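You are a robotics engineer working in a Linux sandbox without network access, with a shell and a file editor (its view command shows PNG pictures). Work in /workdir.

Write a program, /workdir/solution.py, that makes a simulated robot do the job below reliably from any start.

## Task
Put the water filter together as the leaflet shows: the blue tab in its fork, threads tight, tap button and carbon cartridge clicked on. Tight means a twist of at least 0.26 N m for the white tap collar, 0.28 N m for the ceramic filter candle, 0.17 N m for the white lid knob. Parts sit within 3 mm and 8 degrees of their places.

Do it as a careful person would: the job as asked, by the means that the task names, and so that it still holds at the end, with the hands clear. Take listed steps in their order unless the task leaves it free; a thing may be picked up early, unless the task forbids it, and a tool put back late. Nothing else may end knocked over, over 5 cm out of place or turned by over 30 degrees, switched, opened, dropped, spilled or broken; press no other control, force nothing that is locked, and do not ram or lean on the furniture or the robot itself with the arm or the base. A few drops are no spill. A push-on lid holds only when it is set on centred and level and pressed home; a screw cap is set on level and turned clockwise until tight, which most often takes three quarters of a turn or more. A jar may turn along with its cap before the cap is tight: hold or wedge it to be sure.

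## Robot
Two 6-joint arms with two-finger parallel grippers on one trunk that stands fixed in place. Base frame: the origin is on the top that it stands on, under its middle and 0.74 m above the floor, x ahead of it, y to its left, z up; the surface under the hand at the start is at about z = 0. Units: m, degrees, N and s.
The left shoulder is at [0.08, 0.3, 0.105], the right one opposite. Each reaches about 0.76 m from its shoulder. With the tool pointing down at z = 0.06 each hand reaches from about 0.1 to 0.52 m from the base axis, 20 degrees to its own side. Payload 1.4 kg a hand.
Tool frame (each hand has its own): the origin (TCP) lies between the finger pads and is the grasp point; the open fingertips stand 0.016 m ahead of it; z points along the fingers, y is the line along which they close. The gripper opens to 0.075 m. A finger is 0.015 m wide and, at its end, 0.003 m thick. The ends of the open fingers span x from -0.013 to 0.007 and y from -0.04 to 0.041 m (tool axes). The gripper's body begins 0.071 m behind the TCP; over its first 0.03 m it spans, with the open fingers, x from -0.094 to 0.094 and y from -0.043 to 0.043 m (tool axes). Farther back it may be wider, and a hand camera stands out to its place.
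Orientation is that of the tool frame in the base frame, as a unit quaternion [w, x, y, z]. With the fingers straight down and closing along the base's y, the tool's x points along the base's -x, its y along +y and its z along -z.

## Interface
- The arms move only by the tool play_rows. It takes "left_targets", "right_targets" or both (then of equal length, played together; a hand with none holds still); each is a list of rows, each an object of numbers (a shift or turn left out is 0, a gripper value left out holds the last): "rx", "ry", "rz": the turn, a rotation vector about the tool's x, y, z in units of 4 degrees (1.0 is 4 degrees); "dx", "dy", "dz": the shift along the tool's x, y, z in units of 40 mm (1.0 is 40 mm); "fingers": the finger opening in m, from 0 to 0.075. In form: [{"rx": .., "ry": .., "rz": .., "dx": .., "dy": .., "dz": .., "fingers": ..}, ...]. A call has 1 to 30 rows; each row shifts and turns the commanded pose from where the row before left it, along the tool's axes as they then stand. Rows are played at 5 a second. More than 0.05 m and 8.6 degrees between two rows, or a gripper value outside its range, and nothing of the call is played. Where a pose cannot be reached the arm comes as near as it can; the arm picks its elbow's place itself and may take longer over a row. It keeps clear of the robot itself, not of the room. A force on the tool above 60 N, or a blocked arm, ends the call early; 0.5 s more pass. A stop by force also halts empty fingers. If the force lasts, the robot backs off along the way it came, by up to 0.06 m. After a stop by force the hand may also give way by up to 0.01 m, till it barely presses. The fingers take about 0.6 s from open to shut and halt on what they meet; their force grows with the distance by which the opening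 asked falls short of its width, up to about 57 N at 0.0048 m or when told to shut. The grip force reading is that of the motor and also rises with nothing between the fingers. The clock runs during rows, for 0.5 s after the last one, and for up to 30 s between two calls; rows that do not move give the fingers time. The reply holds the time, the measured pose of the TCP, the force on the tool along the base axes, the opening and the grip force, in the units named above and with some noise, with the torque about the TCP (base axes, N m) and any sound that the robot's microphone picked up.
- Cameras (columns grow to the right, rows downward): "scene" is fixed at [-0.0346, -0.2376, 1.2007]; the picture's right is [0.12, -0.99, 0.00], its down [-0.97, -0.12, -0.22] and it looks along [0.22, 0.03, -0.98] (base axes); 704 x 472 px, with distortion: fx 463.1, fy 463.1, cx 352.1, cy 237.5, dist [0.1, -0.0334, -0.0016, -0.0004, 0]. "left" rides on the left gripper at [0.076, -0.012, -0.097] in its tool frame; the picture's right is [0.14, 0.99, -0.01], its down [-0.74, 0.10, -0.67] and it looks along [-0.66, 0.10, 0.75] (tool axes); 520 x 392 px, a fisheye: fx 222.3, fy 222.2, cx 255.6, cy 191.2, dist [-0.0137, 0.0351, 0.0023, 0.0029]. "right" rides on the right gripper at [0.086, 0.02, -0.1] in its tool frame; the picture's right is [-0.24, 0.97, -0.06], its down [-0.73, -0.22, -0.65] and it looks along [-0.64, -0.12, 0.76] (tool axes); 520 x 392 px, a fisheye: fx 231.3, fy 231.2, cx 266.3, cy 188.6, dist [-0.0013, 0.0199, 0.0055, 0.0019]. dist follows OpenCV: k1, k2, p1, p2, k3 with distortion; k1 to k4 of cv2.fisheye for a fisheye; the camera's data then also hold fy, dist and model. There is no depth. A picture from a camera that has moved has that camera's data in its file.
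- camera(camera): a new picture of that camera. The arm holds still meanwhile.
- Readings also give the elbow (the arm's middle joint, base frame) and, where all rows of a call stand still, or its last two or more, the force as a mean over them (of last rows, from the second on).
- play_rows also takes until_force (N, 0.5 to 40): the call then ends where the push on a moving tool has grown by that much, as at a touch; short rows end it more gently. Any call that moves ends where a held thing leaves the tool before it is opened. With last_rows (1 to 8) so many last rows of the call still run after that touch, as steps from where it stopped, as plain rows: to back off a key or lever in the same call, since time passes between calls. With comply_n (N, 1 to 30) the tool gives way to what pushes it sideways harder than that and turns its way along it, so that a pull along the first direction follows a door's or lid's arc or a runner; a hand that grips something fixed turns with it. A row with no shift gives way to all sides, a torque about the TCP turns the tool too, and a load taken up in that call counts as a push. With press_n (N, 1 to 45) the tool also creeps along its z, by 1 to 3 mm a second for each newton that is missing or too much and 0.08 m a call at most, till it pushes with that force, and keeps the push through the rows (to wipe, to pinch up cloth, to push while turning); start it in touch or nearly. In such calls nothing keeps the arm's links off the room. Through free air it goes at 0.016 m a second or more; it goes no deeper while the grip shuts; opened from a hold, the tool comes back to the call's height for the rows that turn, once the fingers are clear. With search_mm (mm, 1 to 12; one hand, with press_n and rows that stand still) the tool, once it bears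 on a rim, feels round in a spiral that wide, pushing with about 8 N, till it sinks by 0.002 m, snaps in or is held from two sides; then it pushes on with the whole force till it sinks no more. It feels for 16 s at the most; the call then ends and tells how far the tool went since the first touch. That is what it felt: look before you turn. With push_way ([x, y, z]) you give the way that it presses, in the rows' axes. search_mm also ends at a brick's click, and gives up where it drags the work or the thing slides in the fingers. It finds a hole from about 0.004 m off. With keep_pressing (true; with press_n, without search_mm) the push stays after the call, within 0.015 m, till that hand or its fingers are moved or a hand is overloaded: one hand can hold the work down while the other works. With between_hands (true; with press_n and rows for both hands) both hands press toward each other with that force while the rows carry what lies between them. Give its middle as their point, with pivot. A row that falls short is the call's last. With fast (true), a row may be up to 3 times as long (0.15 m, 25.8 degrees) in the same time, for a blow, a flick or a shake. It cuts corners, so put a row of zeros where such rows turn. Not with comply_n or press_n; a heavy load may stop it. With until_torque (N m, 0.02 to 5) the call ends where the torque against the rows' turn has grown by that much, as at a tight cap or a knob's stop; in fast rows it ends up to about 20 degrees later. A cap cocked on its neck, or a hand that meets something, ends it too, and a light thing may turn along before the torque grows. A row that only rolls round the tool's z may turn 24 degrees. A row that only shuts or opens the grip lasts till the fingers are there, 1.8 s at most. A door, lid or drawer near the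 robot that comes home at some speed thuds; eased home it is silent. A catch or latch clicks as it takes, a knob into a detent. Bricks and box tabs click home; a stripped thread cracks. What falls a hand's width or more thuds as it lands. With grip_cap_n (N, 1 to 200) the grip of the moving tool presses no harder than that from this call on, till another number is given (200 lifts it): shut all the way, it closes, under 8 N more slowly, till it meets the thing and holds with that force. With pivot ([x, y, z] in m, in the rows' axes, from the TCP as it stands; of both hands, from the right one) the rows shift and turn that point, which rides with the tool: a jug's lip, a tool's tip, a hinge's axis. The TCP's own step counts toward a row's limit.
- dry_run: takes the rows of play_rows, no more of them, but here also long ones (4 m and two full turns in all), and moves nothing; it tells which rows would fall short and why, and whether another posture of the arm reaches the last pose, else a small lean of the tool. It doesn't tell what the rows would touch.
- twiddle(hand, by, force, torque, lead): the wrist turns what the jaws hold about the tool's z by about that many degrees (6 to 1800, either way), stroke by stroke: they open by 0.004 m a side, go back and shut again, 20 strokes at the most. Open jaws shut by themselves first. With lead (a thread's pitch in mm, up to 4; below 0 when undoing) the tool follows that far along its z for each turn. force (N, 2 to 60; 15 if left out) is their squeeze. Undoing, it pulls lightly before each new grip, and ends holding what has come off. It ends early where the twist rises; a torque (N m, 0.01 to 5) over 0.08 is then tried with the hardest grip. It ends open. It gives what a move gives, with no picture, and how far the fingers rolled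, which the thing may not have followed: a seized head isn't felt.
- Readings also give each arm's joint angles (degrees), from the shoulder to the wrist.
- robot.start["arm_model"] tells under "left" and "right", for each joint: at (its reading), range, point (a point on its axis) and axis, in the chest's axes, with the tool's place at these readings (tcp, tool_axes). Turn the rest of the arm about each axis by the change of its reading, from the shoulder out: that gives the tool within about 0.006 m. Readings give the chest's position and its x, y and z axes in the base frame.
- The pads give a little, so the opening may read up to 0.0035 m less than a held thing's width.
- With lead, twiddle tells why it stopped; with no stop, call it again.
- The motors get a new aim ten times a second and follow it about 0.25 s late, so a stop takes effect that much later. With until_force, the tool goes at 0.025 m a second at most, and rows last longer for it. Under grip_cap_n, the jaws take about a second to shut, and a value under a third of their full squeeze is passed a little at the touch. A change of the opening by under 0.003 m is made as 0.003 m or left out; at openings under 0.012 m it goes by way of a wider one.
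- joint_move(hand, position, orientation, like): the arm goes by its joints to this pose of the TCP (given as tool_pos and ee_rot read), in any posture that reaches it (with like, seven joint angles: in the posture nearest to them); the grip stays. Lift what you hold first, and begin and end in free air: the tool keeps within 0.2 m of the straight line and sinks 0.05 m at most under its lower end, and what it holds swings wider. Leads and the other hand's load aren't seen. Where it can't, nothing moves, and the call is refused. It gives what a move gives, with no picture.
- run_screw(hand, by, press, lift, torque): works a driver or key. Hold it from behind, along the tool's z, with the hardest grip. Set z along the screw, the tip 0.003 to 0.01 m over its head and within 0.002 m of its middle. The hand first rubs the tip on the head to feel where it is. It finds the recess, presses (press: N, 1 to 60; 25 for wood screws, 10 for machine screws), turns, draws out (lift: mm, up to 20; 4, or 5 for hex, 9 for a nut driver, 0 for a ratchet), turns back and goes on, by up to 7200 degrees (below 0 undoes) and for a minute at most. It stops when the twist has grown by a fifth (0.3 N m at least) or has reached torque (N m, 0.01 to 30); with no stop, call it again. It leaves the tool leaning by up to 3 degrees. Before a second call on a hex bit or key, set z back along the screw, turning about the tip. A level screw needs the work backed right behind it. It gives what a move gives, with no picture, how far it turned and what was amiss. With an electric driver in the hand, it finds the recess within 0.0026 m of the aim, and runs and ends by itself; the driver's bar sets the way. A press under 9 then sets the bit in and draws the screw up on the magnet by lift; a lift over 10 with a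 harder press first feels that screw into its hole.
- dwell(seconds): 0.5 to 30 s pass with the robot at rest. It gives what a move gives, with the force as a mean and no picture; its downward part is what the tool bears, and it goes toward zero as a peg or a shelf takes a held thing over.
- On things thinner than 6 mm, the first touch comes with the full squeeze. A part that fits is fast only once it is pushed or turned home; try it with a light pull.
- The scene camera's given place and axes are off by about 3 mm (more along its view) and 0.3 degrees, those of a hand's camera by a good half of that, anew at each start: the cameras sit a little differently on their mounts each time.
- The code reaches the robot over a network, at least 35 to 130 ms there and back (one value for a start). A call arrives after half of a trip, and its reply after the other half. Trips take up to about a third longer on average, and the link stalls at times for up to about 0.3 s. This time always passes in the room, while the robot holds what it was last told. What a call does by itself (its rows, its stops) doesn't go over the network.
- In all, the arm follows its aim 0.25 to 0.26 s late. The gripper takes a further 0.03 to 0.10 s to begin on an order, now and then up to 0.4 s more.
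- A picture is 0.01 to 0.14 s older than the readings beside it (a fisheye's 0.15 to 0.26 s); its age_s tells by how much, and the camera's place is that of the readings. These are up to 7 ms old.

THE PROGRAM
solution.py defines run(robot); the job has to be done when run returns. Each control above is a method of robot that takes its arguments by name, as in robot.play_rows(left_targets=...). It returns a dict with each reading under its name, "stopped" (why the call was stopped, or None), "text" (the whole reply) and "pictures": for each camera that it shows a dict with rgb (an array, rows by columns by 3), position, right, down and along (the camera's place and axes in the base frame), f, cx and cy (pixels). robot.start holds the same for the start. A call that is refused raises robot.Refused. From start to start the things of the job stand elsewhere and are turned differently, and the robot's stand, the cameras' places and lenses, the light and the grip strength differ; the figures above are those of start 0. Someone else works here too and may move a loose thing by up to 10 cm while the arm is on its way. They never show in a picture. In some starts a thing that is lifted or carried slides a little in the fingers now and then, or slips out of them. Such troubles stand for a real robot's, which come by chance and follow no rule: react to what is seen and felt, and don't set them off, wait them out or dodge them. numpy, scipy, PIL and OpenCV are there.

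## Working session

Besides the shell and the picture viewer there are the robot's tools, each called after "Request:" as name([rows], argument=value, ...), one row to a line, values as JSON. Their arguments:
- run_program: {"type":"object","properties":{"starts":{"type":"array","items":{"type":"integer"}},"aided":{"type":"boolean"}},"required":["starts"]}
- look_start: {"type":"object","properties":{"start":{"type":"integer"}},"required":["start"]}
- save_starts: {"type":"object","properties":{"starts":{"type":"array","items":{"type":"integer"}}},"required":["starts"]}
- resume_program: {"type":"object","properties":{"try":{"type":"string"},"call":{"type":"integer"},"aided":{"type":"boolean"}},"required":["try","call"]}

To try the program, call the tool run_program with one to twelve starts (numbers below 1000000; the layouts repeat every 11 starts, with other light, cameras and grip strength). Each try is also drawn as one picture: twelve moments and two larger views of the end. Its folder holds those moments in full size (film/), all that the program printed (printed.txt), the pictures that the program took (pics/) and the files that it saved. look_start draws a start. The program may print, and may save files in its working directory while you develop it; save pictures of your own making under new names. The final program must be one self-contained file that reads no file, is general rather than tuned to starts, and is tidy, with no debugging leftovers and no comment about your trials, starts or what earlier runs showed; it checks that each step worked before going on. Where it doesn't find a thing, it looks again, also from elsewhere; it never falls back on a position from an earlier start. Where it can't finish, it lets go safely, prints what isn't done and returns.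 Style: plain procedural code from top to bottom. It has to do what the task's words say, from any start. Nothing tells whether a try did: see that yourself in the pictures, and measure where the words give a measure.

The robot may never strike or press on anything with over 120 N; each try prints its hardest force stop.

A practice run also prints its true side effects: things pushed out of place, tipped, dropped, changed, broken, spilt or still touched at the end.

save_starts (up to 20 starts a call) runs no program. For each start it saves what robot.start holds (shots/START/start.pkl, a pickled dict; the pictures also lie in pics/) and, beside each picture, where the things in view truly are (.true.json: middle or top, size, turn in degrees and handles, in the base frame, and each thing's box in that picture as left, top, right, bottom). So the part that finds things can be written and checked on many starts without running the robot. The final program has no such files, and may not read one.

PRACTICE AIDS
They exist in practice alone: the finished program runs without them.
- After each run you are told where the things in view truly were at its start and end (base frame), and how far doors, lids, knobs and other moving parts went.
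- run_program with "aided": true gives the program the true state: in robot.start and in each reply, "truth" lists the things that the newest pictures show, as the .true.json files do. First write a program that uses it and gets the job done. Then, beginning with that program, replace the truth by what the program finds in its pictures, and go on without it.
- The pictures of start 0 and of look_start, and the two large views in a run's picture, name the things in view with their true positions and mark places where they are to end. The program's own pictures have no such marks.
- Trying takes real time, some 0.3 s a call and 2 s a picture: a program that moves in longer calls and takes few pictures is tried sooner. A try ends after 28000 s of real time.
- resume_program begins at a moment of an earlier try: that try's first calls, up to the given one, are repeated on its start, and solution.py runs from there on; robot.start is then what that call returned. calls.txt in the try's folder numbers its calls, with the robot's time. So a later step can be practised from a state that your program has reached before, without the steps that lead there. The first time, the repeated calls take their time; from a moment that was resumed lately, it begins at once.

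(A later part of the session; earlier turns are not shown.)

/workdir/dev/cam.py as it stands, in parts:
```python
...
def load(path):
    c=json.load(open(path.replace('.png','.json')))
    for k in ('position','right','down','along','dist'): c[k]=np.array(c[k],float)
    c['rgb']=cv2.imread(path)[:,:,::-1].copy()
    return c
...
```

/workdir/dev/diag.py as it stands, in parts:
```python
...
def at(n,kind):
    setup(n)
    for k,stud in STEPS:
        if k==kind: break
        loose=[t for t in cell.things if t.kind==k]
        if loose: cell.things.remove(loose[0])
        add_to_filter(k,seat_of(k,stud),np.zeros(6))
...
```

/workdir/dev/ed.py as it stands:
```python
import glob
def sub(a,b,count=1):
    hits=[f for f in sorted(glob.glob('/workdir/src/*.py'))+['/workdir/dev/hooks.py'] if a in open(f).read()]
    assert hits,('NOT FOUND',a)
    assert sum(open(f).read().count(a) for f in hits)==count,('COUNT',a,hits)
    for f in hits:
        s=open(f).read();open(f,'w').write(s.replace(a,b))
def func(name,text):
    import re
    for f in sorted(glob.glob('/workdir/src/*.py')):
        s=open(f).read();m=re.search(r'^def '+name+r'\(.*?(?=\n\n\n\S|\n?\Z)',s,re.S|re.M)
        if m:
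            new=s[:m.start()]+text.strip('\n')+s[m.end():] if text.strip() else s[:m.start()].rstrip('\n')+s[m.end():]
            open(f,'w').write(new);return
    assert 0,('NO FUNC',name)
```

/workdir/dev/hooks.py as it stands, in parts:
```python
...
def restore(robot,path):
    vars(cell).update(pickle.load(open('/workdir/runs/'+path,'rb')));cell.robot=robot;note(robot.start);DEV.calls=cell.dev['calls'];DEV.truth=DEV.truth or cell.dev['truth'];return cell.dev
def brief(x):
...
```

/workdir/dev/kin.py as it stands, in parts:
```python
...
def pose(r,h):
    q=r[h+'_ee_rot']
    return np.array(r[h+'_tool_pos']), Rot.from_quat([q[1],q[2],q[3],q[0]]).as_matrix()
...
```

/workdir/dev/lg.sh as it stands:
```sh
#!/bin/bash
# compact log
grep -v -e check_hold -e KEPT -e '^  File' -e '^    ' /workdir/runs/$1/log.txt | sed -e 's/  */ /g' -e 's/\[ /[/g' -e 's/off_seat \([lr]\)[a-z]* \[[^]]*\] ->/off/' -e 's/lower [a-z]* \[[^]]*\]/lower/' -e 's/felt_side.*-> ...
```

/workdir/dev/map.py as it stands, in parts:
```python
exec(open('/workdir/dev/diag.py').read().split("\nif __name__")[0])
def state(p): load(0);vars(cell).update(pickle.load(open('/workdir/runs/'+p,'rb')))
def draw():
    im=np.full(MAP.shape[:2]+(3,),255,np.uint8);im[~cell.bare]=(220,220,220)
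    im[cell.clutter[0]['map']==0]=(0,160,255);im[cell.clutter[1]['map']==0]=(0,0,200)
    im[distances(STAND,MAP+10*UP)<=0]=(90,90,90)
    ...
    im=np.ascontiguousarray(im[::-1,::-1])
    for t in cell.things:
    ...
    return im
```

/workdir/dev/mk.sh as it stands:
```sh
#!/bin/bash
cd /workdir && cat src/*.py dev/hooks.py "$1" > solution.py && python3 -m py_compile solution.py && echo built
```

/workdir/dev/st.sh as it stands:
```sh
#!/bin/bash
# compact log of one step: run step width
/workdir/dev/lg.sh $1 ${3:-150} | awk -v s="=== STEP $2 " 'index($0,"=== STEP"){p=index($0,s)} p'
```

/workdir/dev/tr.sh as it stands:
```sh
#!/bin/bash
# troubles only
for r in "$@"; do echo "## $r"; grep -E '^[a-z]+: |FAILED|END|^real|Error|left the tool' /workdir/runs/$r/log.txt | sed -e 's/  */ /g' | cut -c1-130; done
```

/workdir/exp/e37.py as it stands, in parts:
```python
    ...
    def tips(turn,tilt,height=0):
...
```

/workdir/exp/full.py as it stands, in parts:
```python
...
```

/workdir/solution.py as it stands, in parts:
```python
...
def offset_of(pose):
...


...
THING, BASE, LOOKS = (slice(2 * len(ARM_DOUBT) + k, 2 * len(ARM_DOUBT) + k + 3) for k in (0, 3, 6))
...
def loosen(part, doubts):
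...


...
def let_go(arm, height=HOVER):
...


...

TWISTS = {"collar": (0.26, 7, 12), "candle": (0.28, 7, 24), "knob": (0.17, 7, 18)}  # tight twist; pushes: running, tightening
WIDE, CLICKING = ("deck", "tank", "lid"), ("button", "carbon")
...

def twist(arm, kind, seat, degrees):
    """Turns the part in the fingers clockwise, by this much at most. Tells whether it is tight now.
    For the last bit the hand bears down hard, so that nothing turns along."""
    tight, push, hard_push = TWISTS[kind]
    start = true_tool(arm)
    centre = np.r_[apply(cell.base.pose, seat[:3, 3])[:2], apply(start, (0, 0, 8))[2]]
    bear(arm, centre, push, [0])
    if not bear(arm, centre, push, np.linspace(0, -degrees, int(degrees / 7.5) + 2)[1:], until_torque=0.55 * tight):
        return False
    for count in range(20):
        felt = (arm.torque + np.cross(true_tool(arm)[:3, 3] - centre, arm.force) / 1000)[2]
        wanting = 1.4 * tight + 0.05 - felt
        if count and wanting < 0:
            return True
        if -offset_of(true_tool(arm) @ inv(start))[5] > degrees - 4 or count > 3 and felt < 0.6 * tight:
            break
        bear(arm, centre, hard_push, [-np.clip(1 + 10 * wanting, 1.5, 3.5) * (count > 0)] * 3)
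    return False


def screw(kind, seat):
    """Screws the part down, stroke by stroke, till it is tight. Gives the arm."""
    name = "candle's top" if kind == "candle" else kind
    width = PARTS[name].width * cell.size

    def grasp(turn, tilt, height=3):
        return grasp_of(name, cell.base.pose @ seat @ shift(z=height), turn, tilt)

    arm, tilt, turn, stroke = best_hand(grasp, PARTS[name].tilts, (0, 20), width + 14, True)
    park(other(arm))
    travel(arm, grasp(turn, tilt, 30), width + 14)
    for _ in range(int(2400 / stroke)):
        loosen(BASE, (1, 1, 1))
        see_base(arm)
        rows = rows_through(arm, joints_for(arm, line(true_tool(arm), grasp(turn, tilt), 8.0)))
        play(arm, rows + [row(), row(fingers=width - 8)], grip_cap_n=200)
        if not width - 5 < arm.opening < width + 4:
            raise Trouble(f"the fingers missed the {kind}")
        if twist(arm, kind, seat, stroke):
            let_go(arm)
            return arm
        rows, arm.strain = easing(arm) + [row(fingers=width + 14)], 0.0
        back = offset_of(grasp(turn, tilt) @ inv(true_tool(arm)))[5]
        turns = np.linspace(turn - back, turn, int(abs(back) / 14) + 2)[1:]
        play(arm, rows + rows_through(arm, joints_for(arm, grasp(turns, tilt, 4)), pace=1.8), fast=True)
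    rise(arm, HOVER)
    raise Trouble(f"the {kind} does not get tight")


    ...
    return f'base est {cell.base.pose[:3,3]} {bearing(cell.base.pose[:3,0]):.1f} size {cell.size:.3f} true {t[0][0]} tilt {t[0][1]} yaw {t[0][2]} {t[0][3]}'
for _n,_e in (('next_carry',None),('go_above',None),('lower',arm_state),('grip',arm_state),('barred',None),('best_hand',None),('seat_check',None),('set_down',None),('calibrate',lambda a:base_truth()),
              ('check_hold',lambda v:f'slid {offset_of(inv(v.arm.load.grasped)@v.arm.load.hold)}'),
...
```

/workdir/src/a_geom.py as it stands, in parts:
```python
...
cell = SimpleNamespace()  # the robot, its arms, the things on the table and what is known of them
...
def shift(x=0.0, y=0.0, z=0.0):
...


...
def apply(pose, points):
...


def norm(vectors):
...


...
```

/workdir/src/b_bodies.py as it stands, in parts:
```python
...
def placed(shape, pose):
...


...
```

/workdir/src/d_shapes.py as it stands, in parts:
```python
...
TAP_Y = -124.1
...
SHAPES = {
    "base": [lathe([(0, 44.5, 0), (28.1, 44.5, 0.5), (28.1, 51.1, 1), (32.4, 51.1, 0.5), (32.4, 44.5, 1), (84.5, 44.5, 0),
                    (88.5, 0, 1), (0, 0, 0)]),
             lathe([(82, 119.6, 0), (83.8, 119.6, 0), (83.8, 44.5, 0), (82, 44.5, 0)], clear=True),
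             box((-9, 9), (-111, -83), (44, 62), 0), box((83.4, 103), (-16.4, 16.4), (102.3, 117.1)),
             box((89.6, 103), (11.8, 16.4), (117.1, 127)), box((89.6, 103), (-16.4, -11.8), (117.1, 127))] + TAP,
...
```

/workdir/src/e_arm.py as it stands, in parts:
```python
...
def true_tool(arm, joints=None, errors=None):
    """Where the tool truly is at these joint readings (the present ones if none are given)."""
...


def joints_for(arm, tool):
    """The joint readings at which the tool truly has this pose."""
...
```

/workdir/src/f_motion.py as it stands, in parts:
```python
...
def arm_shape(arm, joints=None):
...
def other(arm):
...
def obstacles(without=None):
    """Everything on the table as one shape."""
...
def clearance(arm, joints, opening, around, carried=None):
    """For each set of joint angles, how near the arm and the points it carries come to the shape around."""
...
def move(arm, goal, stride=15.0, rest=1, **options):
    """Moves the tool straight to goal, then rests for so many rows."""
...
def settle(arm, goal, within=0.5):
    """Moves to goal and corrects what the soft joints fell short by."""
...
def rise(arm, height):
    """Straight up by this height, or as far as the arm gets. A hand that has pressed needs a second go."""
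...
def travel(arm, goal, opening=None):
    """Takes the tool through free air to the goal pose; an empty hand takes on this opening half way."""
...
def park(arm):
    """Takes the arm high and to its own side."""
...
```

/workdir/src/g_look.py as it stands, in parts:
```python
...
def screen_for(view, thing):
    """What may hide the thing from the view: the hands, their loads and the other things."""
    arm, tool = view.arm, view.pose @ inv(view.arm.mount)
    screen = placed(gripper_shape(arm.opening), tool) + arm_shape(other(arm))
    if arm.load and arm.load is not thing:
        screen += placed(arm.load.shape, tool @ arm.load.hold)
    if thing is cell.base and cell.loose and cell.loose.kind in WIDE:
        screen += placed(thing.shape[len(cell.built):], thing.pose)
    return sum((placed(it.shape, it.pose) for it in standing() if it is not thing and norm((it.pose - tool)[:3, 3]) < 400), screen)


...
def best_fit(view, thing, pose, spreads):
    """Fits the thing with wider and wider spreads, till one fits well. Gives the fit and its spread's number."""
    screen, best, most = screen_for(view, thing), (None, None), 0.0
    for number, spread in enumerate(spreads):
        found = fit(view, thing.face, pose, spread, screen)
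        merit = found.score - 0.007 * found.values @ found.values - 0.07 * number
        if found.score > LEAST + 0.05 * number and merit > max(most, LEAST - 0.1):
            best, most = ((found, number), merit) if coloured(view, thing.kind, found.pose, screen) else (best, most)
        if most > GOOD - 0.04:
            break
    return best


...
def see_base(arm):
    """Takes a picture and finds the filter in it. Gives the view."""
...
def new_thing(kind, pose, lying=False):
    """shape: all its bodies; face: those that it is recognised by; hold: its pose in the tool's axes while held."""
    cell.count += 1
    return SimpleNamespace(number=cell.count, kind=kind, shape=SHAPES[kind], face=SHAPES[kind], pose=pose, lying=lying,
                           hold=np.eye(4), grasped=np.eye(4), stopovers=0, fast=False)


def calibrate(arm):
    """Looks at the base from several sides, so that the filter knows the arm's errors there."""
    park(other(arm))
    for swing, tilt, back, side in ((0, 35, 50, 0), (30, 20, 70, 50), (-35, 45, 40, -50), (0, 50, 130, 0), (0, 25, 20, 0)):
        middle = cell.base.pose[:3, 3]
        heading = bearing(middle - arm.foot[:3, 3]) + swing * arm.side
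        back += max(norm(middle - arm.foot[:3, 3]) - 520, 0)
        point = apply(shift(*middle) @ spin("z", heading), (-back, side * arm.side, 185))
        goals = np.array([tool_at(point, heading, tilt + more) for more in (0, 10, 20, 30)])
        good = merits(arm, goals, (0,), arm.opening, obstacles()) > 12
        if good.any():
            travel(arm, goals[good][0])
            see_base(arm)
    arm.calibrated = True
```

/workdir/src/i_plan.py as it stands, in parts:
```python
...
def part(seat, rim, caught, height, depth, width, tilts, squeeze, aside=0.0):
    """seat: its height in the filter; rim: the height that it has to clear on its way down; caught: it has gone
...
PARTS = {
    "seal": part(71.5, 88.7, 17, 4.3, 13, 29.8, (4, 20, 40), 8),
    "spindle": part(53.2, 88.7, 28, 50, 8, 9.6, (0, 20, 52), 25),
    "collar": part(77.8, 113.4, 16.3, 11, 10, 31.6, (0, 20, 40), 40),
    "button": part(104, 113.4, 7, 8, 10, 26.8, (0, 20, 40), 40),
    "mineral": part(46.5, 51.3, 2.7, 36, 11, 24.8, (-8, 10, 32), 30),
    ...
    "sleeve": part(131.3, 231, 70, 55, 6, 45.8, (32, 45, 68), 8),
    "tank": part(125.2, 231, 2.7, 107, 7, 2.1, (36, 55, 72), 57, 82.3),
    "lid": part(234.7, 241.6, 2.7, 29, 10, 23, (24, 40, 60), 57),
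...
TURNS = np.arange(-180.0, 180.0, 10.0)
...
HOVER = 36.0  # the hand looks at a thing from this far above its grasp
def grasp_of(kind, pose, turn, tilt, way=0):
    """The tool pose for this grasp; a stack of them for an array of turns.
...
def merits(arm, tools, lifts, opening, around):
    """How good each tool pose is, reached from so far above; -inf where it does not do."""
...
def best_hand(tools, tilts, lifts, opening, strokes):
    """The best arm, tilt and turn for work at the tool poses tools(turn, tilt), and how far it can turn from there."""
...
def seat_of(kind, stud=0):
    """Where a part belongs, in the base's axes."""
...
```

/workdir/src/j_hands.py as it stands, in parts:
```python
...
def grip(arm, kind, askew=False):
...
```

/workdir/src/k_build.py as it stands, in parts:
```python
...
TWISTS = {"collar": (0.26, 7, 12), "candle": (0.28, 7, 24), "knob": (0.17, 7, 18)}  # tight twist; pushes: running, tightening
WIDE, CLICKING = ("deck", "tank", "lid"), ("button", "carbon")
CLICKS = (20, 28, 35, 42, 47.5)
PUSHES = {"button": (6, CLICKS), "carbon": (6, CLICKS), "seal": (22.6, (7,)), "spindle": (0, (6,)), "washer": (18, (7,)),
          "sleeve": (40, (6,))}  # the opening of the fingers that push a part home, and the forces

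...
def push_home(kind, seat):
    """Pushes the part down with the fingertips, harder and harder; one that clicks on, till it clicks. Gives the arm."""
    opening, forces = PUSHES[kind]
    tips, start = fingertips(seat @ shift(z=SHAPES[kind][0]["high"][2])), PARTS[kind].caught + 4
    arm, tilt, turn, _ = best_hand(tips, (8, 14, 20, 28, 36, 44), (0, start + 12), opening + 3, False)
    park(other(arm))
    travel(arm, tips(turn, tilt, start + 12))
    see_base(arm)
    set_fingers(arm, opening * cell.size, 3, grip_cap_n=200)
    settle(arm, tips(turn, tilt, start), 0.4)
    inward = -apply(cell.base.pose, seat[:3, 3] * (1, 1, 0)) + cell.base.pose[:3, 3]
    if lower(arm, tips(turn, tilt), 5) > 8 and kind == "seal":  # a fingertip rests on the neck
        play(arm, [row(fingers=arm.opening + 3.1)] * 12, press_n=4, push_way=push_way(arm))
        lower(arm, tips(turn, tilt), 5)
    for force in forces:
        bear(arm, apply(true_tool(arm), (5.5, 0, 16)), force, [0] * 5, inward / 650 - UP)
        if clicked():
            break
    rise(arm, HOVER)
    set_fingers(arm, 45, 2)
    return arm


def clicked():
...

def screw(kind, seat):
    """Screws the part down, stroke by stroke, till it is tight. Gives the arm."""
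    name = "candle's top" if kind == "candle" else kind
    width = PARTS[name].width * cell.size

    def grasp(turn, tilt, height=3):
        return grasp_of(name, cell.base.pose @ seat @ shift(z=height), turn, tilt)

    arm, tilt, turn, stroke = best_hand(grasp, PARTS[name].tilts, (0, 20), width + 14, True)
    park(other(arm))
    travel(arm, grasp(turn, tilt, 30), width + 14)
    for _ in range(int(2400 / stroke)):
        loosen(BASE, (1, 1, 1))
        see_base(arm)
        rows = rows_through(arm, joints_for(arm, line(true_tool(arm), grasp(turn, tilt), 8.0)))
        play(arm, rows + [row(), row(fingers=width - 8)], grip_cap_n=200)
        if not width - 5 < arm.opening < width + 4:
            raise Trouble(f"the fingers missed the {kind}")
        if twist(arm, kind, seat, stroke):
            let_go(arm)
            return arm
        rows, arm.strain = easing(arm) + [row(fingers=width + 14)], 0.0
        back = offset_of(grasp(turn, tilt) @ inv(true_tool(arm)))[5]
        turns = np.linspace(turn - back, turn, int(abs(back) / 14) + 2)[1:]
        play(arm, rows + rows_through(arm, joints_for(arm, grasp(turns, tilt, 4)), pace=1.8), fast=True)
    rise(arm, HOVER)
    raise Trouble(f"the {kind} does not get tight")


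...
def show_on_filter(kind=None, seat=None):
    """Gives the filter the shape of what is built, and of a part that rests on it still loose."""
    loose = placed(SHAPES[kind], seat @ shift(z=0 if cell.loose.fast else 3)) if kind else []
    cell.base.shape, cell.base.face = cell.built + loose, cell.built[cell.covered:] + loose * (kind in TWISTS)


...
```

```bash
cd /workdir && cat > /tmp/e2.py <<'E'
exec(open('/workdir/dev/ed.py').read())
sub('''    if thing is cell.base and cell.loose and cell.loose.kind in WIDE:
        screen += placed(thing.shape[len(cell.built):], thing.pose)
''','')
sub('''    screen, best, most = screen_for(view, thing), (None, None), 0.0''','''    screen, best, most = screen_for(view, thing) + placed(thing.cover, pose), (None, None), 0.0''')
sub('''    """shape: all its bodies; face: those that it is recognised by; hold: its pose in the tool's axes while held."""''',
'''    """shape: all its bodies; face: those that it is recognised by; cover: those that only hide the face;
    hold: its pose in the tool's axes while held."""''')
sub('''face=SHAPES[kind], pose=pose, lying=lying,
                           hold=np.eye(4),''','''face=SHAPES[kind], cover=[], pose=pose,
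                           lying=lying, hold=np.eye(4),''')
sub('''    cell.base.shape, cell.base.face = cell.built + loose, cell.built[cell.covered:] + loose * (kind in TWISTS)
''','''    cell.base.shape, cell.base.cover = cell.built + loose, loose * (kind in WIDE)
    cell.base.face = cell.built[cell.covered:] + loose * (kind in TWISTS)
''')
sub('''PUSHES = {"button": (6, CLICKS), "carbon": (6, CLICKS), "seal": (22.6, (7,)), "spindle": (0, (6,)), "washer": (18, (7,)),
          "sleeve": (40, (6,))}''','''PUSHES = {"button": (6, CLICKS), "carbon": (6, CLICKS), "seal": (22.6, (8, 11, 15, 20, 26)), "spindle": (0, (6,)),
          "washer": (18, (7, 12)), "sleeve": (40, (6, 9))}''')
sub('''        if clicked():
            break
    rise(arm, HOVER)''','''        if clicked() or kind not in CLICKING and true_tool(arm)[2, 3] < tips(turn, tilt, 1)[2, 3]:
            break
    rise(arm, HOVER)''')
sub('''    "tank": part(''','''    "base's wall": part(0, 119.6, 0, 110, 7, 1.8, (8, 40, 76), 30, 82.9),
    "tank": part(''')
sub('''def screw(kind, seat):''','''def wall_grasp(arm, around):
    """The arm's best pinch on the base's wall, well clear of the shape around: its turn, tilt and way; or None."""
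    options = [(tilt, way) for tilt in PARTS["base's wall"].tilts for way in (0, 180)]
    tools = np.array([grasp_of("base's wall", cell.base.pose, TURNS, tilt, way) for tilt, way in options])
    merit = merits(arm, tools, (0, HOVER), 30, obstacles() + around)
    merit += 0.05 * norm(tools[..., :3, 3] - apply(cell.base.pose, (0, TAP_Y, 0)))
    i, j = np.unravel_index(merit.argmax(), merit.shape)
    return (TURNS[j], *options[i]) if merit.max() > 18 else None


def hold_base(arm, around):
    """The arm holds the base by its wall, so that it cannot swing round its tap."""
    if not (pinch := wall_grasp(arm, around)):
        return park(arm)
    if not arm.calibrated:
        calibrate(arm)
    travel(arm, shift(z=HOVER) @ grasp_of("base's wall", cell.base.pose, *pinch), 30)
    see_base(arm)
    move(arm, shift(z=HOVER * 0.8) @ grasp_of("base's wall", cell.base.pose, *pinch))
    settle(arm, grasp_of("base's wall", cell.base.pose, *pinch), 1)
    grip(arm, "base's wall")


def screw(kind, seat):''')
sub('''    park(other(arm))
    travel(arm, grasp(turn, tilt, 30), width + 14)
    for _ in range(int(2400 / stroke)):''','''    if kind == "collar":
        postures = joints_for(arm, grasp(turn - np.linspace(0, stroke, 4), tilt, 15))
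        hold_base(other(arm), sum((arm_shape(arm, joints) for joints in postures), []))
    else:
        park(other(arm))
    travel(arm, grasp(turn, tilt, 30), width + 14)
    for _ in range(int(2400 / stroke)):''')
sub("vars(cell).update(pickle.load(open('/workdir/runs/'+path,'rb')));","vars(cell).update(pickle.load(open('/workdir/runs/'+path,'rb')));[vars(t).setdefault('cover',[]) for t in cell.things+[cell.loose] if t];")
E
python3 /tmp/e2.py; cat > /tmp/c3.py <<'E'
exec(open('/workdir/dev/map.py').read())
for n in range(11):
    at(n,'collar')
    for t in cell.things: t.cover=[]
    seat=seat_of('collar');b0=cell.base.pose
    for d in ((0,0),(60,80*np.sign(b0[1,3])),(-70,70*np.sign(b0[1,3]))):
        cell.base.pose=shift(*d)@b0
        if any(d): cell.things=[cell.base]
        def grasp(turn,tilt,height=3): return grasp_of('collar',cell.base.pose@seat@shift(z=height),turn,tilt)
        try: arm,tilt,turn,stroke=best_hand(grasp,PARTS['collar'].tilts,(0,20),45,True)
        except Trouble: print(n,d,'none');continue
        arm.opening=45
        J=joints_for(arm,grasp(turn-np.linspace(0,stroke,4),tilt,15));around=sum((arm_shape(arm,j) for j in J),[])
        o=other(arm);t=time.time();p=wall_grasp(o,around)
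        if p:
            T=grasp_of("base's wall",cell.base.pose,*p);q=joints_for(o,T)
            print(n,d,arm.name,tilt,turn,stroke,'hold',[float(x) for x in p],(T[:2,3]-cell.base.pose[:2,3]).round(),q.round(),clearance(o,q[None],30,around).round(),clearance(o,q[None],30,obstacles()).round(),round(time.time()-t,1))
        else: print(n,d,'NO HOLD')
E
python3 /tmp/c3.py
```

```text
0 (0, 0) right 40.0 150.0 120.0 hold [50.0, 44.0, 0.0] [41. 72.] [ 47.  43.  55.  39. 101.  11.] [22.] [12.] 0.1
0 (60, np.float64(-80.0)) right 40.0 150.0 120.0 hold [40.0, 68.0, 0.0] [51. 66.] [47. 55. 51.  6. 95.  2.] [22.] [4.] 0.0
0 (-70, np.float64(-70.0)) right 36.0 70.0 30.0 hold [30.0, 52.0, 0.0] [62. 55.] [54. 44. 59. 25. 92.  2.] [22.] [11.] 0.1
1 (0, 0) right 40.0 170.0 110.0 hold [50.0, 28.0, 0.0] [54. 61.] [39. 38. 58. 56. 88. -3.] [22.] [13.] 0.2
1 (60, np.float64(-80.0)) right 40.0 160.0 120.0 hold [60.0, 44.0, 0.0] [41. 70.] [43. 44. 55. 38. 98.  8.] [22.] [12.] 0.1
1 (-70, np.float64(-70.0)) right 24.0 -180.0 120.0 hold [40.0, 32.0, 0.0] [63. 51.] [50. 37. 61. 50. 89. -2.] [22.] [13.] 0.2
2 (0, 0) left 40.0 130.0 120.0 hold [140.0, 24.0, 180.0] [ 50. -55.] [39. 38. 59. 59. 88. -4.] [22.] [13.] 0.3
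2 (60, np.float64(80.0)) left 40.0 130.0 80.0 hold [140.0, 44.0, 180.0] [ 48. -56.] [41. 43. 59. 34. 89. -1.] [22.] [12.] 0.1
2 (-70, np.float64(70.0)) left 32.0 130.0 120.0 hold [150.0, 28.0, 180.0] [ 59. -45.] [50. 37. 62. 53. 89. -2.] [22.] [13.] 0.3
3 (0, 0) right 40.0 160.0 120.0 hold [40.0, 28.0, 0.0] [44. 65.] [32. 36. 62. 54. 89. -3.] [22.] [13.] 0.2
3 (60, np.float64(-80.0)) right 40.0 150.0 120.0 hold [40.0, 44.0, 0.0] [42. 66.] [36. 45. 54. 37. 91.  1.] [22.] [12.] 0.1
3 (-70, np.float64(-70.0)) right 40.0 160.0 120.0 hold [30.0, 28.0, 0.0] [55. 56.] [44. 37. 61. 54. 89. -1.] [22.] [13.] 0.2
4 (0, 0) left 40.0 130.0 120.0 hold [140.0, 36.0, 180.0] [ 58. -53.] [45. 36. 64. 43. 88. -3.] [22.] [13.] 0.2
4 (60, np.float64(80.0)) left 40.0 130.0 120.0 hold [130.0, 52.0, 180.0] [ 47. -63.] [49. 44. 60. 24. 97.  6.] [22.] [10.] 0.1
4 (-70, np.float64(70.0)) left 24.0 110.0 30.0 hold [150.0, 40.0, 180.0] [ 66. -42.] [56. 39. 62. 39. 88. -3.] [22.] [13.] 0.2
5 (0, 0) left 28.0 110.0 40.0 hold [150.0, 52.0, 180.0] [ 55. -47.] [53. 45. 60. 23. 90.  0.] [18.] [10.] 0.1
5 (60, np.float64(80.0)) NO HOLD
5 (-70, np.float64(70.0)) left 28.0 170.0 40.0 hold [150.0, 56.0, 180.0] [ 54. -47.] [63. 48. 57. 19. 99.  6.] [22.] [10.] 0.1
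6 (0, 0) right 32.0 170.0 120.0 hold [40.0, 20.0, 0.0] [49. 64.] [33. 25. 77. 59. 88. -5.] [22.] [12.] 0.3
6 (60, np.float64(80.0)) right 40.0 170.0 110.0 hold [40.0, 20.0, 0.0] [49. 64.] [ 19.  30.  69.  62.  84. -17.] [22.] [12.] 0.3
6 (-70, np.float64(70.0)) right 24.0 -180.0 110.0 hold [40.0, 12.0, 0.0] [50. 63.] [30. 11. 94. 63. 88. -8.] [22.] [12.] 0.4
7 (0, 0) left 32.0 160.0 120.0 hold [160.0, 44.0, 180.0] [ 59. -54.] [48. 44. 55. 37. 89. -1.] [22.] [12.] 0.1
7 (60, np.float64(80.0)) left 40.0 160.0 120.0 hold [150.0, 64.0, 180.0] [ 47. -65.] [ 52.  52.  54.  10. 101.   5.] [22.] [6.] 0.0
7 (-70, np.float64(70.0)) left 28.0 170.0 30.0 hold [160.0, 48.0, 180.0] [ 58. -55.] [60. 44. 56. 32. 98.  7.] [22.] [11.] 0.1
8 (0, 0) left 40.0 120.0 70.0 hold [140.0, 20.0, 180.0] [ 43. -58.] [38. 33. 66. 60. 90.  0.] [22.] [12.] 0.3
8 (60, np.float64(80.0)) left 40.0 130.0 80.0 hold [150.0, 40.0, 180.0] [ 51. -51.] [39. 41. 61. 39. 85. -6.] [22.] [13.] 0.2
8 (-70, np.float64(70.0)) left 36.0 120.0 60.0 hold [160.0, 24.0, 180.0] [ 60. -40.] [49. 35. 65. 57. 87. -7.] [22.] [13.] 0.3
9 (0, 0) left 36.0 130.0 30.0 hold [150.0, 44.0, 180.0] [ 62. -48.] [56. 44. 56. 36. 91.  1.] [22.] [12.] 0.1
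9 (60, np.float64(80.0)) left 32.0 160.0 120.0 hold [130.0, 64.0, 180.0] [ 41. -67.] [ 61.  51.  57.  11. 113.  12.] [21.] [6.] 0.0
9 (-70, np.float64(70.0)) left 8.0 110.0 30.0 hold [160.0, 52.0, 180.0] [ 69. -37.] [65. 47. 55. 26. 90. -0.] [22.] [10.] 0.1
10 (0, 0) left 20.0 120.0 120.0 hold [130.0, 48.0, 180.0] [ 57. -53.] [55. 46. 54. 32. 94.  3.] [21.] [11.] 0.1
10 (60, np.float64(80.0)) NO HOLD
10 (-70, np.float64(70.0)) left 8.0 100.0 30.0 hold [150.0, 60.0, 180.0] [ 71. -31.] [61. 50. 55. 15. 82. -4.] [13.] [8.] 0.1
```

```bash
cd /workdir && cat > /tmp/e3.py <<'E'
exec(open('/workdir/dev/ed.py').read())
sub("if merit.max() > 18 else None","if merit.max() > 12 else None")
sub('''TWISTS = {"collar": (0.26, 7, 12), "candle": (0.28, 7, 24), "knob": (0.17, 7, 18)}  # tight twist; pushes: running, tightening''',
'''# the twist that is tight, the push while tightening, and the degrees after which the thread must have run out
TWISTS = {"collar": (0.26, 9, 1200), "candle": (0.28, 24, 1200), "knob": (0.17, 18, 1900)}''')
sub('''def twist(arm, kind, seat, degrees):
    """Turns the part in the fingers clockwise, by this much at most. Tells whether it is tight now.
    For the last bit the hand bears down hard, so that nothing turns along."""
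    tight, push, hard_push = TWISTS[kind]
    start = true_tool(arm)
''','''def twist(arm, kind, seat, degrees, firmly=False):
    """Turns the part in the fingers clockwise, by this much at most. Tells whether it is tight now.
    For the last bit, or all the way if firmly, the hand bears down hard, so that nothing turns along."""
    tight, hard_push, _ = TWISTS[kind]
    start, push = true_tool(arm), hard_push if firmly else 7
''')
sub('''    for _ in range(int(2400 / stroke)):
        loosen(BASE, (1, 1, 1))
        see_base(arm)
''','''    before = cell.base.pose
    for done in np.arange(0, TWISTS[kind][2] + 900, stroke):
        loosen(BASE, (1, 1, 1))
        see_base(arm)
        dragged = -offset_of(inv(before) @ cell.base.pose)[5]
        if dragged > 40:
            break
''')
sub('''        if twist(arm, kind, seat, stroke):
            let_go(arm)
            return arm
''','''        if twist(arm, kind, seat, stroke, dragged > 8 or done > TWISTS[kind][2]):
            for hand in (arm, other(arm)) if kind == "collar" else (arm,):
                let_go(hand)
            return arm
''')
sub("for _n,_e in (('next_carry',None),","for _n,_e in (('next_carry',None),('wall_grasp',None),")
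E
python3 /tmp/e3.py; dev/mk.sh exp/full.py; python3 -c "import ast;ast.parse(open('/workdir/solution.py').read())"
```

```text
built
```

Request:
run_program(starts=[0,2,3,4], aided=true)

```text
start 0: the program ran to its end; ended at 1978 s after 1040 calls; force stops 0; side effects: none; picture: runs/057_start0/film.png
truly, at the start (base frame, m): filter base middle [0.398, -0.194, 0.064], turned -82.0 degrees; red tap seal middle [0.329, -0.494, 0.002], turned -167.0 degrees; tap spindle middle [0.161, 0.115, 0.03], turned 110.0 degrees; mineral stone cartridge middle [0.317, 0.211, 0.02], turned -126.0 degrees; candle deck middle [0.486, -0.393, 0.022], turned -86.0 degrees; black rubber washer middle [0.283, -0.512, 0.002], turned -174.0 degrees; blue mesh sleeve middle [0.151, -0.019, 0.034], turned -142.0 degrees; black rubber washer middle [0.081, -0.131, 0.002], turned 48.0 degrees; blue mesh sleeve middle [0.116, -0.574, 0.034], turned -171.0 degrees; black rubber washer middle [0.034, 0.11, 0.002], turned 176.0 degrees; blue mesh sleeve middle [0.418, -0.643, 0.034], turned -134.0 degrees; clear upper tank middle [0.469, 0.047, 0.058], turned 0.0 degrees; blue filter lid middle [0.427, 0.297, 0.023], turned 59.0 degrees; white tap collar middle [0.213, -0.066, 0.01], turned -69.0 degrees; blue tap button middle [0.363, -0.07, 0.009], turned -110.0 degrees; black carbon cartridge middle [0.29, 0.137, 0.015], turned 42.0 degrees
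truly, at the end (base frame, m): filter base middle [0.396, -0.192, 0.064], turned -85.0 degrees; mineral stone cartridge middle [0.42, -0.183, 0.066], turned 121.0 degrees; candle deck middle [0.422, -0.193, 0.136], turned -86.0 degrees; blue mesh sleeve middle [0.461, -0.2, 0.167], turned 171.0 degrees; blue mesh sleeve middle [0.384, -0.207, 0.167], turned -65.0 degrees; blue mesh sleeve middle [0.417, -0.136, 0.167], turned -114.0 degrees; clear upper tank middle [0.421, -0.181, 0.184], turned -27.0 degrees; blue filter lid middle [0.422, -0.18, 0.258], turned -8.0 degrees; white tap collar middle [0.297, -0.194, 0.089], turned 48.0 degrees; blue tap button middle [0.297, -0.193, 0.113], turned -89.0 degrees; black carbon cartridge middle [0.42, -0.183, 0.092], turned -6.0 degrees; ceramic filter candle middle [0.417, -0.137, 0.184], turned -50.0 degrees; ceramic filter candle middle [0.461, -0.201, 0.184], turned 69.0 degrees; ceramic filter candle middle [0.383, -0.207, 0.184], turned 67.0 degrees; white lid knob middle [0.422, -0.18, 0.284], turned -58.0 degrees; white switch module middle [0.305, -0.681, 0.018], turned -67.0 degrees

start 2: the program ran to its end; ended at 2283 s after 1215 calls; force stops 0; side effects: filter lid is still touched; picture: runs/057_start2/film.png
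truly, at the start (base frame, m): filter base middle [0.363, 0.059, 0.055], turned -97.0 degrees; red tap seal middle [0.322, -0.067, -0.001], turned -79.0 degrees; tap spindle middle [0.164, 0.047, 0.024], turned 4.0 degrees; mineral stone cartridge middle [0.503, 0.117, 0.015], turned -28.0 degrees; candle deck middle [0.465, -0.134, 0.017], turned -71.0 degrees; black rubber washer middle [0.287, -0.167, -0.001], turned 15.0 degrees; blue mesh sleeve middle [0.109, 0.188, 0.028], turned 135.0 degrees; black rubber washer middle [0.173, -0.008, -0.001], turned -139.0 degrees; blue mesh sleeve middle [0.278, -0.311, 0.028], turned 27.0 degrees; black rubber washer middle [0.255, -0.23, -0.001], turned -100.0 degrees; blue mesh sleeve middle [0.101, -0.067, 0.028], turned 83.0 degrees; clear upper tank middle [0.425, 0.285, 0.049], turned -77.0 degrees; blue filter lid middle [0.645, 0.426, 0.018], turned -172.0 degrees; white tap collar middle [0.092, 0.417, 0.006], turned 143.0 degrees; blue tap button middle [0.23, 0.219, 0.005], turned -95.0 degrees; black carbon cartridge middle [0.389, 0.541, 0.01], turned -3.0 degrees
truly, at the end (base frame, m): filter base middle [0.382, 0.055, 0.055], turned -114.0 degrees; candle deck middle [0.401, 0.042, 0.119], turned -115.0 degrees; black rubber washer middle [0.424, 0.088, 0.119], turned 33.0 degrees; blue mesh sleeve middle [0.366, 0.045, 0.148], turned 43.0 degrees; blue mesh sleeve middle [0.127, 0.266, 0.018], turned -180.0 degrees; black rubber washer middle [0.366, 0.048, 0.119], turned -59.0 degrees; blue mesh sleeve middle [0.429, 0.019, 0.148], turned 119.0 degrees; clear upper tank middle [0.407, 0.051, 0.162], turned -119.0 degrees; blue filter lid middle [0.23, 0.535, 0.241], turned -126.0 degrees; white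 tap collar middle [0.304, 0.097, 0.077], turned -11.0 degrees; blue tap button middle [0.304, 0.097, 0.099], turned -103.0 degrees; ceramic filter candle middle [0.429, 0.018, 0.163], turned 61.0 degrees; ceramic filter candle middle [0.39, 0.079, 0.138], turned 75.0 degrees; ceramic filter candle middle [0.344, -0.213, 0.014], turned 74.0 degrees; white lid knob middle [0.16, 0.376, 0.01], turned -110.0 degrees; white switch module middle [0.223, -0.516, 0.014], turned -92.0 degrees

start 3: the program ran to its end; ended at 1721 s after 898 calls; force stops 0; side effects: none; picture: runs/057_start3/film.png
truly, at the start (base frame, m): filter base middle [0.414, -0.049, 0.06], turned -75.0 degrees; red tap seal middle [0.135, -0.32, 0.001], turned -10.0 degrees; tap spindle middle [0.463, -0.379, 0.028], turned 150.0 degrees; mineral stone cartridge middle [0.149, 0.201, 0.018], turned -159.0 degrees; candle deck middle [0.583, 0.403, 0.02], turned -77.0 degrees; black rubber washer middle [0.337, 0.147, 0.001], turned 64.0 degrees; blue mesh sleeve middle [0.384, 0.47, 0.032], turned 106.0 degrees; blue mesh sleeve middle [0.331, 0.42, 0.032], turned 93.0 degrees; black rubber washer middle [0.308, -0.311, 0.001], turned 119.0 degrees; blue mesh sleeve middle [0.092, -0.127, 0.032], turned -43.0 degrees; clear upper tank middle [0.473, 0.207, 0.054], turned -116.0 degrees; blue filter lid middle [0.447, -0.239, 0.021], turned 84.0 degrees; white tap collar middle [0.253, 0.299, 0.008], turned -9.0 degrees; blue tap button middle [0.156, 0.35, 0.007], turned -50.0 degrees; black carbon cartridge middle [0.391, 0.362, 0.013], turned -98.0 degrees; ceramic filter candle middle [0.332, -0.173, 0.017], turned -96.0 degrees
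truly, at the end (base frame, m):

start 4: the program ran to its end; ended at 1585 s after 831 calls; force stops 0; side effects: none; picture: runs/057_start4/film.png
truly, at the start (base frame, m): filter base middle [0.347, 0.131, 0.055], turned -91.0 degrees; red tap seal middle [0.23, 0.504, -0.004], turned 157.0 degrees; tap spindle middle [0.261, 0.635, 0.023], turned -12.0 degrees; mineral stone cartridge middle [0.386, 0.461, 0.013], turned 180.0 degrees; candle deck middle [0.445, -0.06, 0.015], turned -18.0 degrees; black rubber washer middle [0.121, -0.127, -0.004], turned -165.0 degrees; blue mesh sleeve middle [0.159, 0.54, 0.027], turned 58.0 degrees; black rubber washer middle [0.188, 0.046, -0.004], turned 137.0 degrees; blue mesh sleeve middle [0.239, -0.233, 0.027], turned -94.0 degrees; black rubber washer middle [0.352, -0.317, -0.004], turned -153.0 degrees; blue mesh sleeve middle [0.628, -0.153, 0.027], turned -40.0 degrees; clear upper tank middle [0.484, 0.375, 0.049], turned -87.0 degrees; blue filter lid middle [0.441, 0.624, 0.016], turned -83.0 degrees; white tap collar middle [0.361, 0.4, 0.003], turned 71.0 degrees; blue tap button middle [0.232, 0.315, 0.002], turned 1.0 degrees; black carbon cartridge middle [0.343, 0.344, 0.008], turned 21.0 degrees
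truly, at the end (base frame, m): filter base middle [0.344, 0.132, 0.055], turned -93.0 degrees; candle deck middle [0.369, 0.127, 0.124], turned -93.0 degrees; blue mesh sleeve middle [0.331, 0.118, 0.154], turned -55.0 degrees; blue mesh sleeve middle [0.373, 0.181, 0.154], turned -48.0 degrees; clear upper tank middle [0.37, 0.138, 0.17], turned -133.0 degrees; blue filter lid middle [0.371, 0.138, 0.241], turned -159.0 degrees; white tap collar middle [0.25, 0.145, 0.079], turned 148.0 degrees; blue tap button middle [0.251, 0.145, 0.103], turned -93.0 degrees; ceramic filter candle middle [0.11, 0.197, 0.011], turned 157.0 degrees; white lid knob middle [0.371, 0.138, 0.267], turned 155.0 degrees; white switch module middle [0.19, -0.449, 0.011], turned -47.0 degrees; white switch module middle [0.321, -0.463, 0.011], turned -61.0 degrees; spindle block middle [0.254, 0.384, 0.003], turned -78.0 degrees; white switch module middle [0.361, -0.41, 0.011], turned -62.0 degrees; red switch module middle [0.417, -0.487, 0.011], turned -99.0 degrees; white switch module middle [0.288, -0.329, 0.011], turned -37.0 degrees
```

```bash
cd /workdir; dev/tr.sh 057_start0 057_start2 057_start3 057_start4 | cut -c1-220
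```

```text
## 057_start0
[380|678] >> stopped in row 6 (right hand): the held thing left the tool; the commanded pose is now the measured one
washer: the washer slipped out of the fingers
[546|1002] >> stopped in row 6 (left hand): the held thing left the tool; the commanded pose is now the measured one
candle: the candle slipped out of the fingers
[887|1675] >> stopped in row 4 (right hand): the held thing left the tool; the commanded pose is now the measured one
lid: the lid slipped out of the fingers
[1039|1974] END failed []
real 5127 cpu 208 {'play_rows': [396, 1269, 1002], 'camera': [229, 178, 0], 'dry_run': [27, 6, 0], 'play_rows+press': [182, 2132, 
## 057_start2
candle: the candle does not go into its place
candle: the candle does not go into its place
candle: the candle does not go into its place
[736|1353] FAILED candle Trouble('the candle could not be fitted')
candle: the candle does not go into its place
candle: the candle does not go into its place
candle: the fingers missed the candle
[943|1745] FAILED candle Trouble('the candle could not be fitted')
sleeve: the sleeve does not show in its place
sleeve: the sleeve does not show in its place
sleeve: the fingers missed the sleeve
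[1076|2043] FAILED sleeve Trouble('the sleeve could not be fitted')
lid: the filter's base is not where it was seen
lid: the filter's base is not where it was seen
lid: the filter's base is not where it was seen
[1214|2278] FAILED lid Trouble('the lid could not be fitted')
[1214|2278] END failed ['candle', 'candle', 'sleeve', 'lid']
real 4908 cpu 283 {'play_rows': [364, 867, 943], 'camera': [317, 293, 0], 'dry_run': [37, 10, 0], 'play_rows+press': [79, 579, 184
## 057_start3
[55|113] >> stopped in row 9 (right hand): the held thing left the tool; the commanded pose is now the measured one
seal: the seal slipped out of the fingers
seal: no seal is to be seen
seal: no seal is to be seen
[85|177] FAILED seal Trouble('the seal could not be fitted')
spindle: the fingers missed the spindle
spindle: the spindle is not where it was seen
spindle: the spindle is not where it was seen
[132|265] FAILED spindle Trouble('the spindle could not be fitted')
deck: the deck does not go into its place
washer: the washer did not sit well
candle: the candle is not where it was seen
[897|1716] END failed ['seal', 'spindle']
real 3515 cpu 231 {'play_rows': [353, 987, 961], 'camera': [213, 155, 0], 'dry_run': [21, 4, 0], 'play_rows+press': [134, 1441, 31
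## 057_start4
[486|896] >> stopped in row 1 (left hand): the held thing left the tool; the commanded pose is now the measured one
candle: the candle slipped out of the fingers
candle: no hand can bring the candle to its place
candle: no hand can bring the candle to its place
candle: no hand can bring the candle to its place
[605|1135] FAILED candle Trouble('the candle could not be fitted')
[830|1580] END failed ['candle']
real 3805 cpu 159 {'play_rows': [330, 1106, 849], 'camera': [188, 151, 0], 'dry_run': [20, 5, 0], 'play_rows+press': [146, 1609, 3
```

View /workdir/runs/057_start0/film.png

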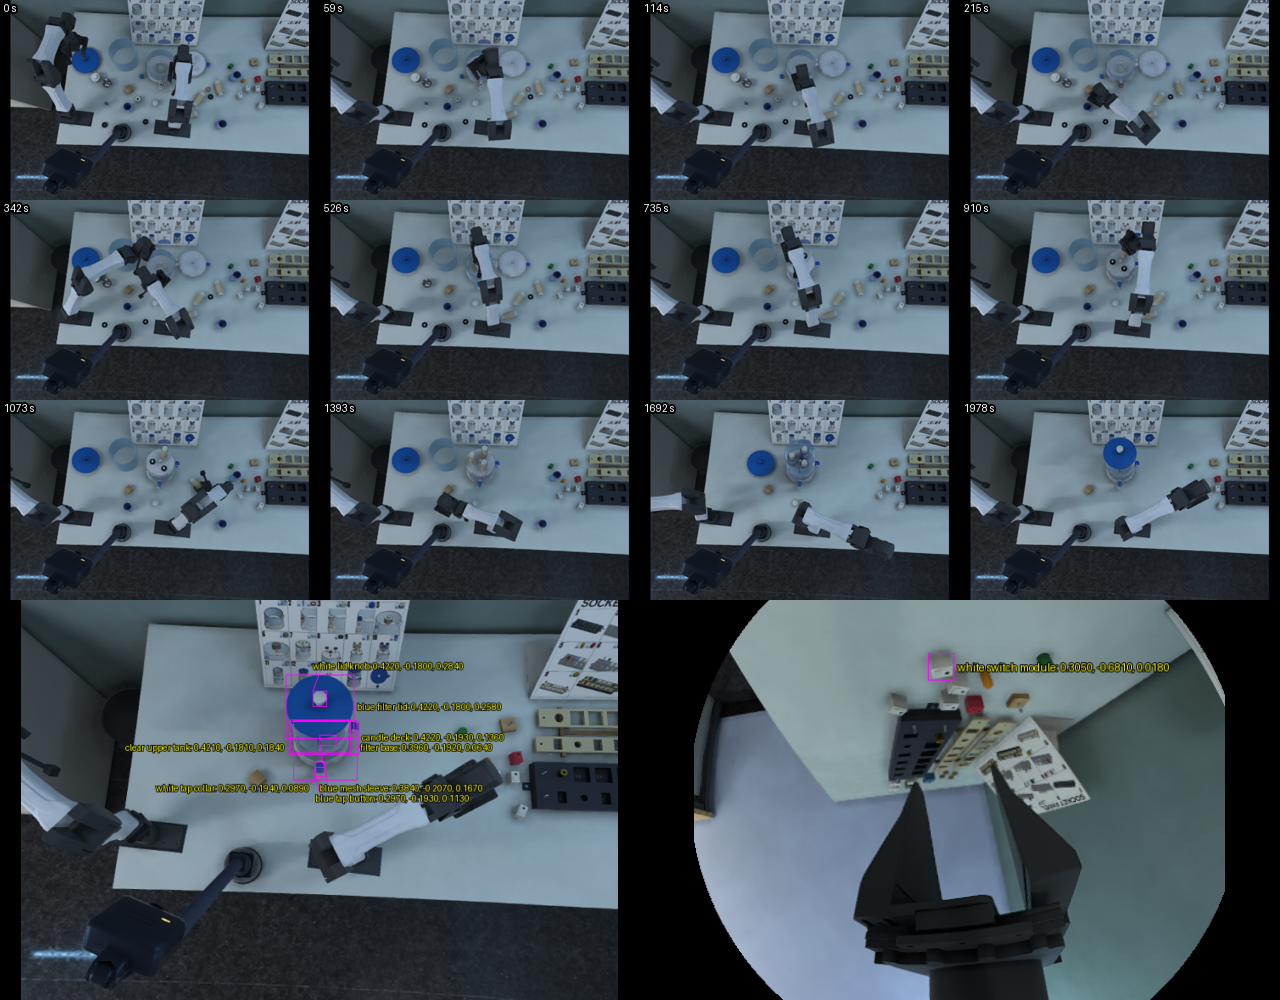

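```bash
cd /workdir && dev/st.sh 057_start3 0 150 | tail -22; dev/st.sh 057_start3 1 150 | head -24; grep -h -B3 "left the tool" runs/057_start[04]/log.txt | cut -c1-150
```

```text
[18|55] barred right [138.5 -320. 16.3] -> True
[18|55] go_above seal[134. -318. -0.] plan(right w0 t-36 -20>60 sFalse m21) -> False
[18|55] next_carry seal [325.3 -62.7 67.5] -> (seal[134. -318. -0.] plan(right w0 t-36 -40>60 sFalse m14) [280. -380. -0.5])
[21|60] barred right [138.5 -320.6 16.3] -> False
[21|60] go_above seal[135. -318. -0.] plan(right w0 t-36 -40>60 sFalse m14) -> True
[24|66] lower 3 -> 7.2 F[3.2 -1.9 4.9] T[-0.07, -0.04, 0.07] o44.1 z17.4
[26|70] grip right seal 0 -> None F[2.7 -2.1 5.1] T[-0.07, 0.03, 0.05] o19.9 z17.1
[31|81] lower -> 4.8 F[1.2 3.5 5.6] T[0.07, 0.04, -0.03] o19.9 z15.4
[34|84] set_down right [280. -380. -0.5] 60.0 -> None
[34|84] next_carry seal [325.3 -62.7 67.5] -> (seal[280. -380. -0.] plan(right w0 t20 -20>120 sFalse m33) None)
[44|98] calibrate right -> None base est [438.3 -35.6 -0.1] -75.7 size 0.946 true [414. -49. 60.] tilt 0 yaw -75.0 [-0.001, 0.122]
[49|103] barred right [280.5 -376.9 15.9] -> False
[49|103] go_above seal[283. -378. -1.] plan(right w0 t20 -20>120 sFalse m33) -> True
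[52|108] lower 3 -> 7.1 F[-0.9 0.6 5.2] T[-0.11, 0.05, -0.04] o43.7 z17.0
[53|112] grip right seal 0 -> None F[-1.4 -0.2 7.8] T[0.03, -0.07, 0.01] o18.5 z16.9
[55|113] >> stopped in row 9 (right hand): the held thing left the tool; the commanded pose is now the measured one
seal: the seal slipped out of the fingers
[70|146] survey (base seal) -> None missing ['seal']
seal: no seal is to be seen
[85|177] survey (base seal) -> None missing ['seal']
seal: no seal is to be seen
[85|177] FAILED seal Trouble('the seal could not be fitted')
[89|185] === STEP 1 ('spindle', 0)
[89|185] next_carry spindle [324.1 -64.1 49.4] -> (spindle[467. -374. -1.] plan(right w0 t20 -10>120 sFalse m31) None)
[95|193] barred right [464.8 -379.1 54.9] -> False
[95|193] go_above spindle[465. -379. -1.] plan(right w0 t20 -10>120 sFalse m31) -> True
spindle: the fingers missed the spindle
[104|209] survey (base spindle) -> None missing ['seal', 'mineral']
[104|209] next_carry spindle [323.8 -63.7 49.4] -> (spindle[164. 331. -1.] plan(left w0 t16 50>20 sFalse m20) None)
[115|229] calibrate left -> None base est [438.6 -35.6 -0.2] -75.6 size 0.949 true [414. -49. 60.] tilt 0 yaw -75.0 [-0.001, 0.122]
spindle: the spindle is not where it was seen
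[129|254] survey (base spindle) -> None missing ['seal']
[129|254] next_carry spindle [324.5 -64.8 50.3] -> (spindle[413. -351. -0.] plan(right w0 t20 -10>120 sFalse m31) None)
spindle: the spindle is not where it was seen
[132|265] FAILED spindle Trouble('the spindle could not be fitted')
[374|668] go_above washer[ 35. 109.   1.] plan(right w0 t24 160>110 sFalse m21) -> True
[377|674] lower right [ 38.  107.9  12.3] 3 -> 6.3 F[ 0.5 -0.4  4.6] T[0.11, -0.09, -0.01] o49.3 z18.6
[378|677] grip right washer 0 -> None F[0.5 0.8 2.6] T[-0.05, 0.01, 0.0] o30.6 z18.7
[380|678]   >> stopped in row 6 (right hand): the held thing left the tool; the commanded pose is now the measured one
--
[539|994] barred left [325.  133.3  29.1] -> False
[539|994] go_above candle[370. 173.  20.] plan(left w0 t70 24>80 s100.0 m26) -> True
[544|1001] grip left candle 0 -> None F[-0.1 -0.2 -0.1] T[0.01, -0.02, 0.0] o37.0 z28.6
[546|1002]   >> stopped in row 6 (left hand): the held thing left the tool; the commanded pose is now the measured one
--
[880|1668] barred right [436.4  56.1  39.5] -> False
[880|1668] go_above lid[439.  59.   1.] plan(right w0 t40 50>100 sFalse m34) -> True
[885|1674] grip right lid 0 -> None F[-0.8 -0.8 -0.1] T[0.05, -0.05, -0.03] o22.1 z40.3
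[887|1675]   >> stopped in row 4 (right hand): the held thing left the tool; the commanded pose is now the measured one
--
[481|890] barred left [146.1 198.4  19.6] -> False
[481|890] go_above candle[128. 144.  13.] plan(left w0 t66 12>130 s110.0 m24) -> True
[484|895] grip left candle 0 -> None F[-0.1 -0.1  0.1] T[-0.05, 0.02, 0.01] o35.2 z20.3
[486|896]   >> stopped in row 1 (left hand): the held thing left the tool; the commanded pose is now the measured one
```

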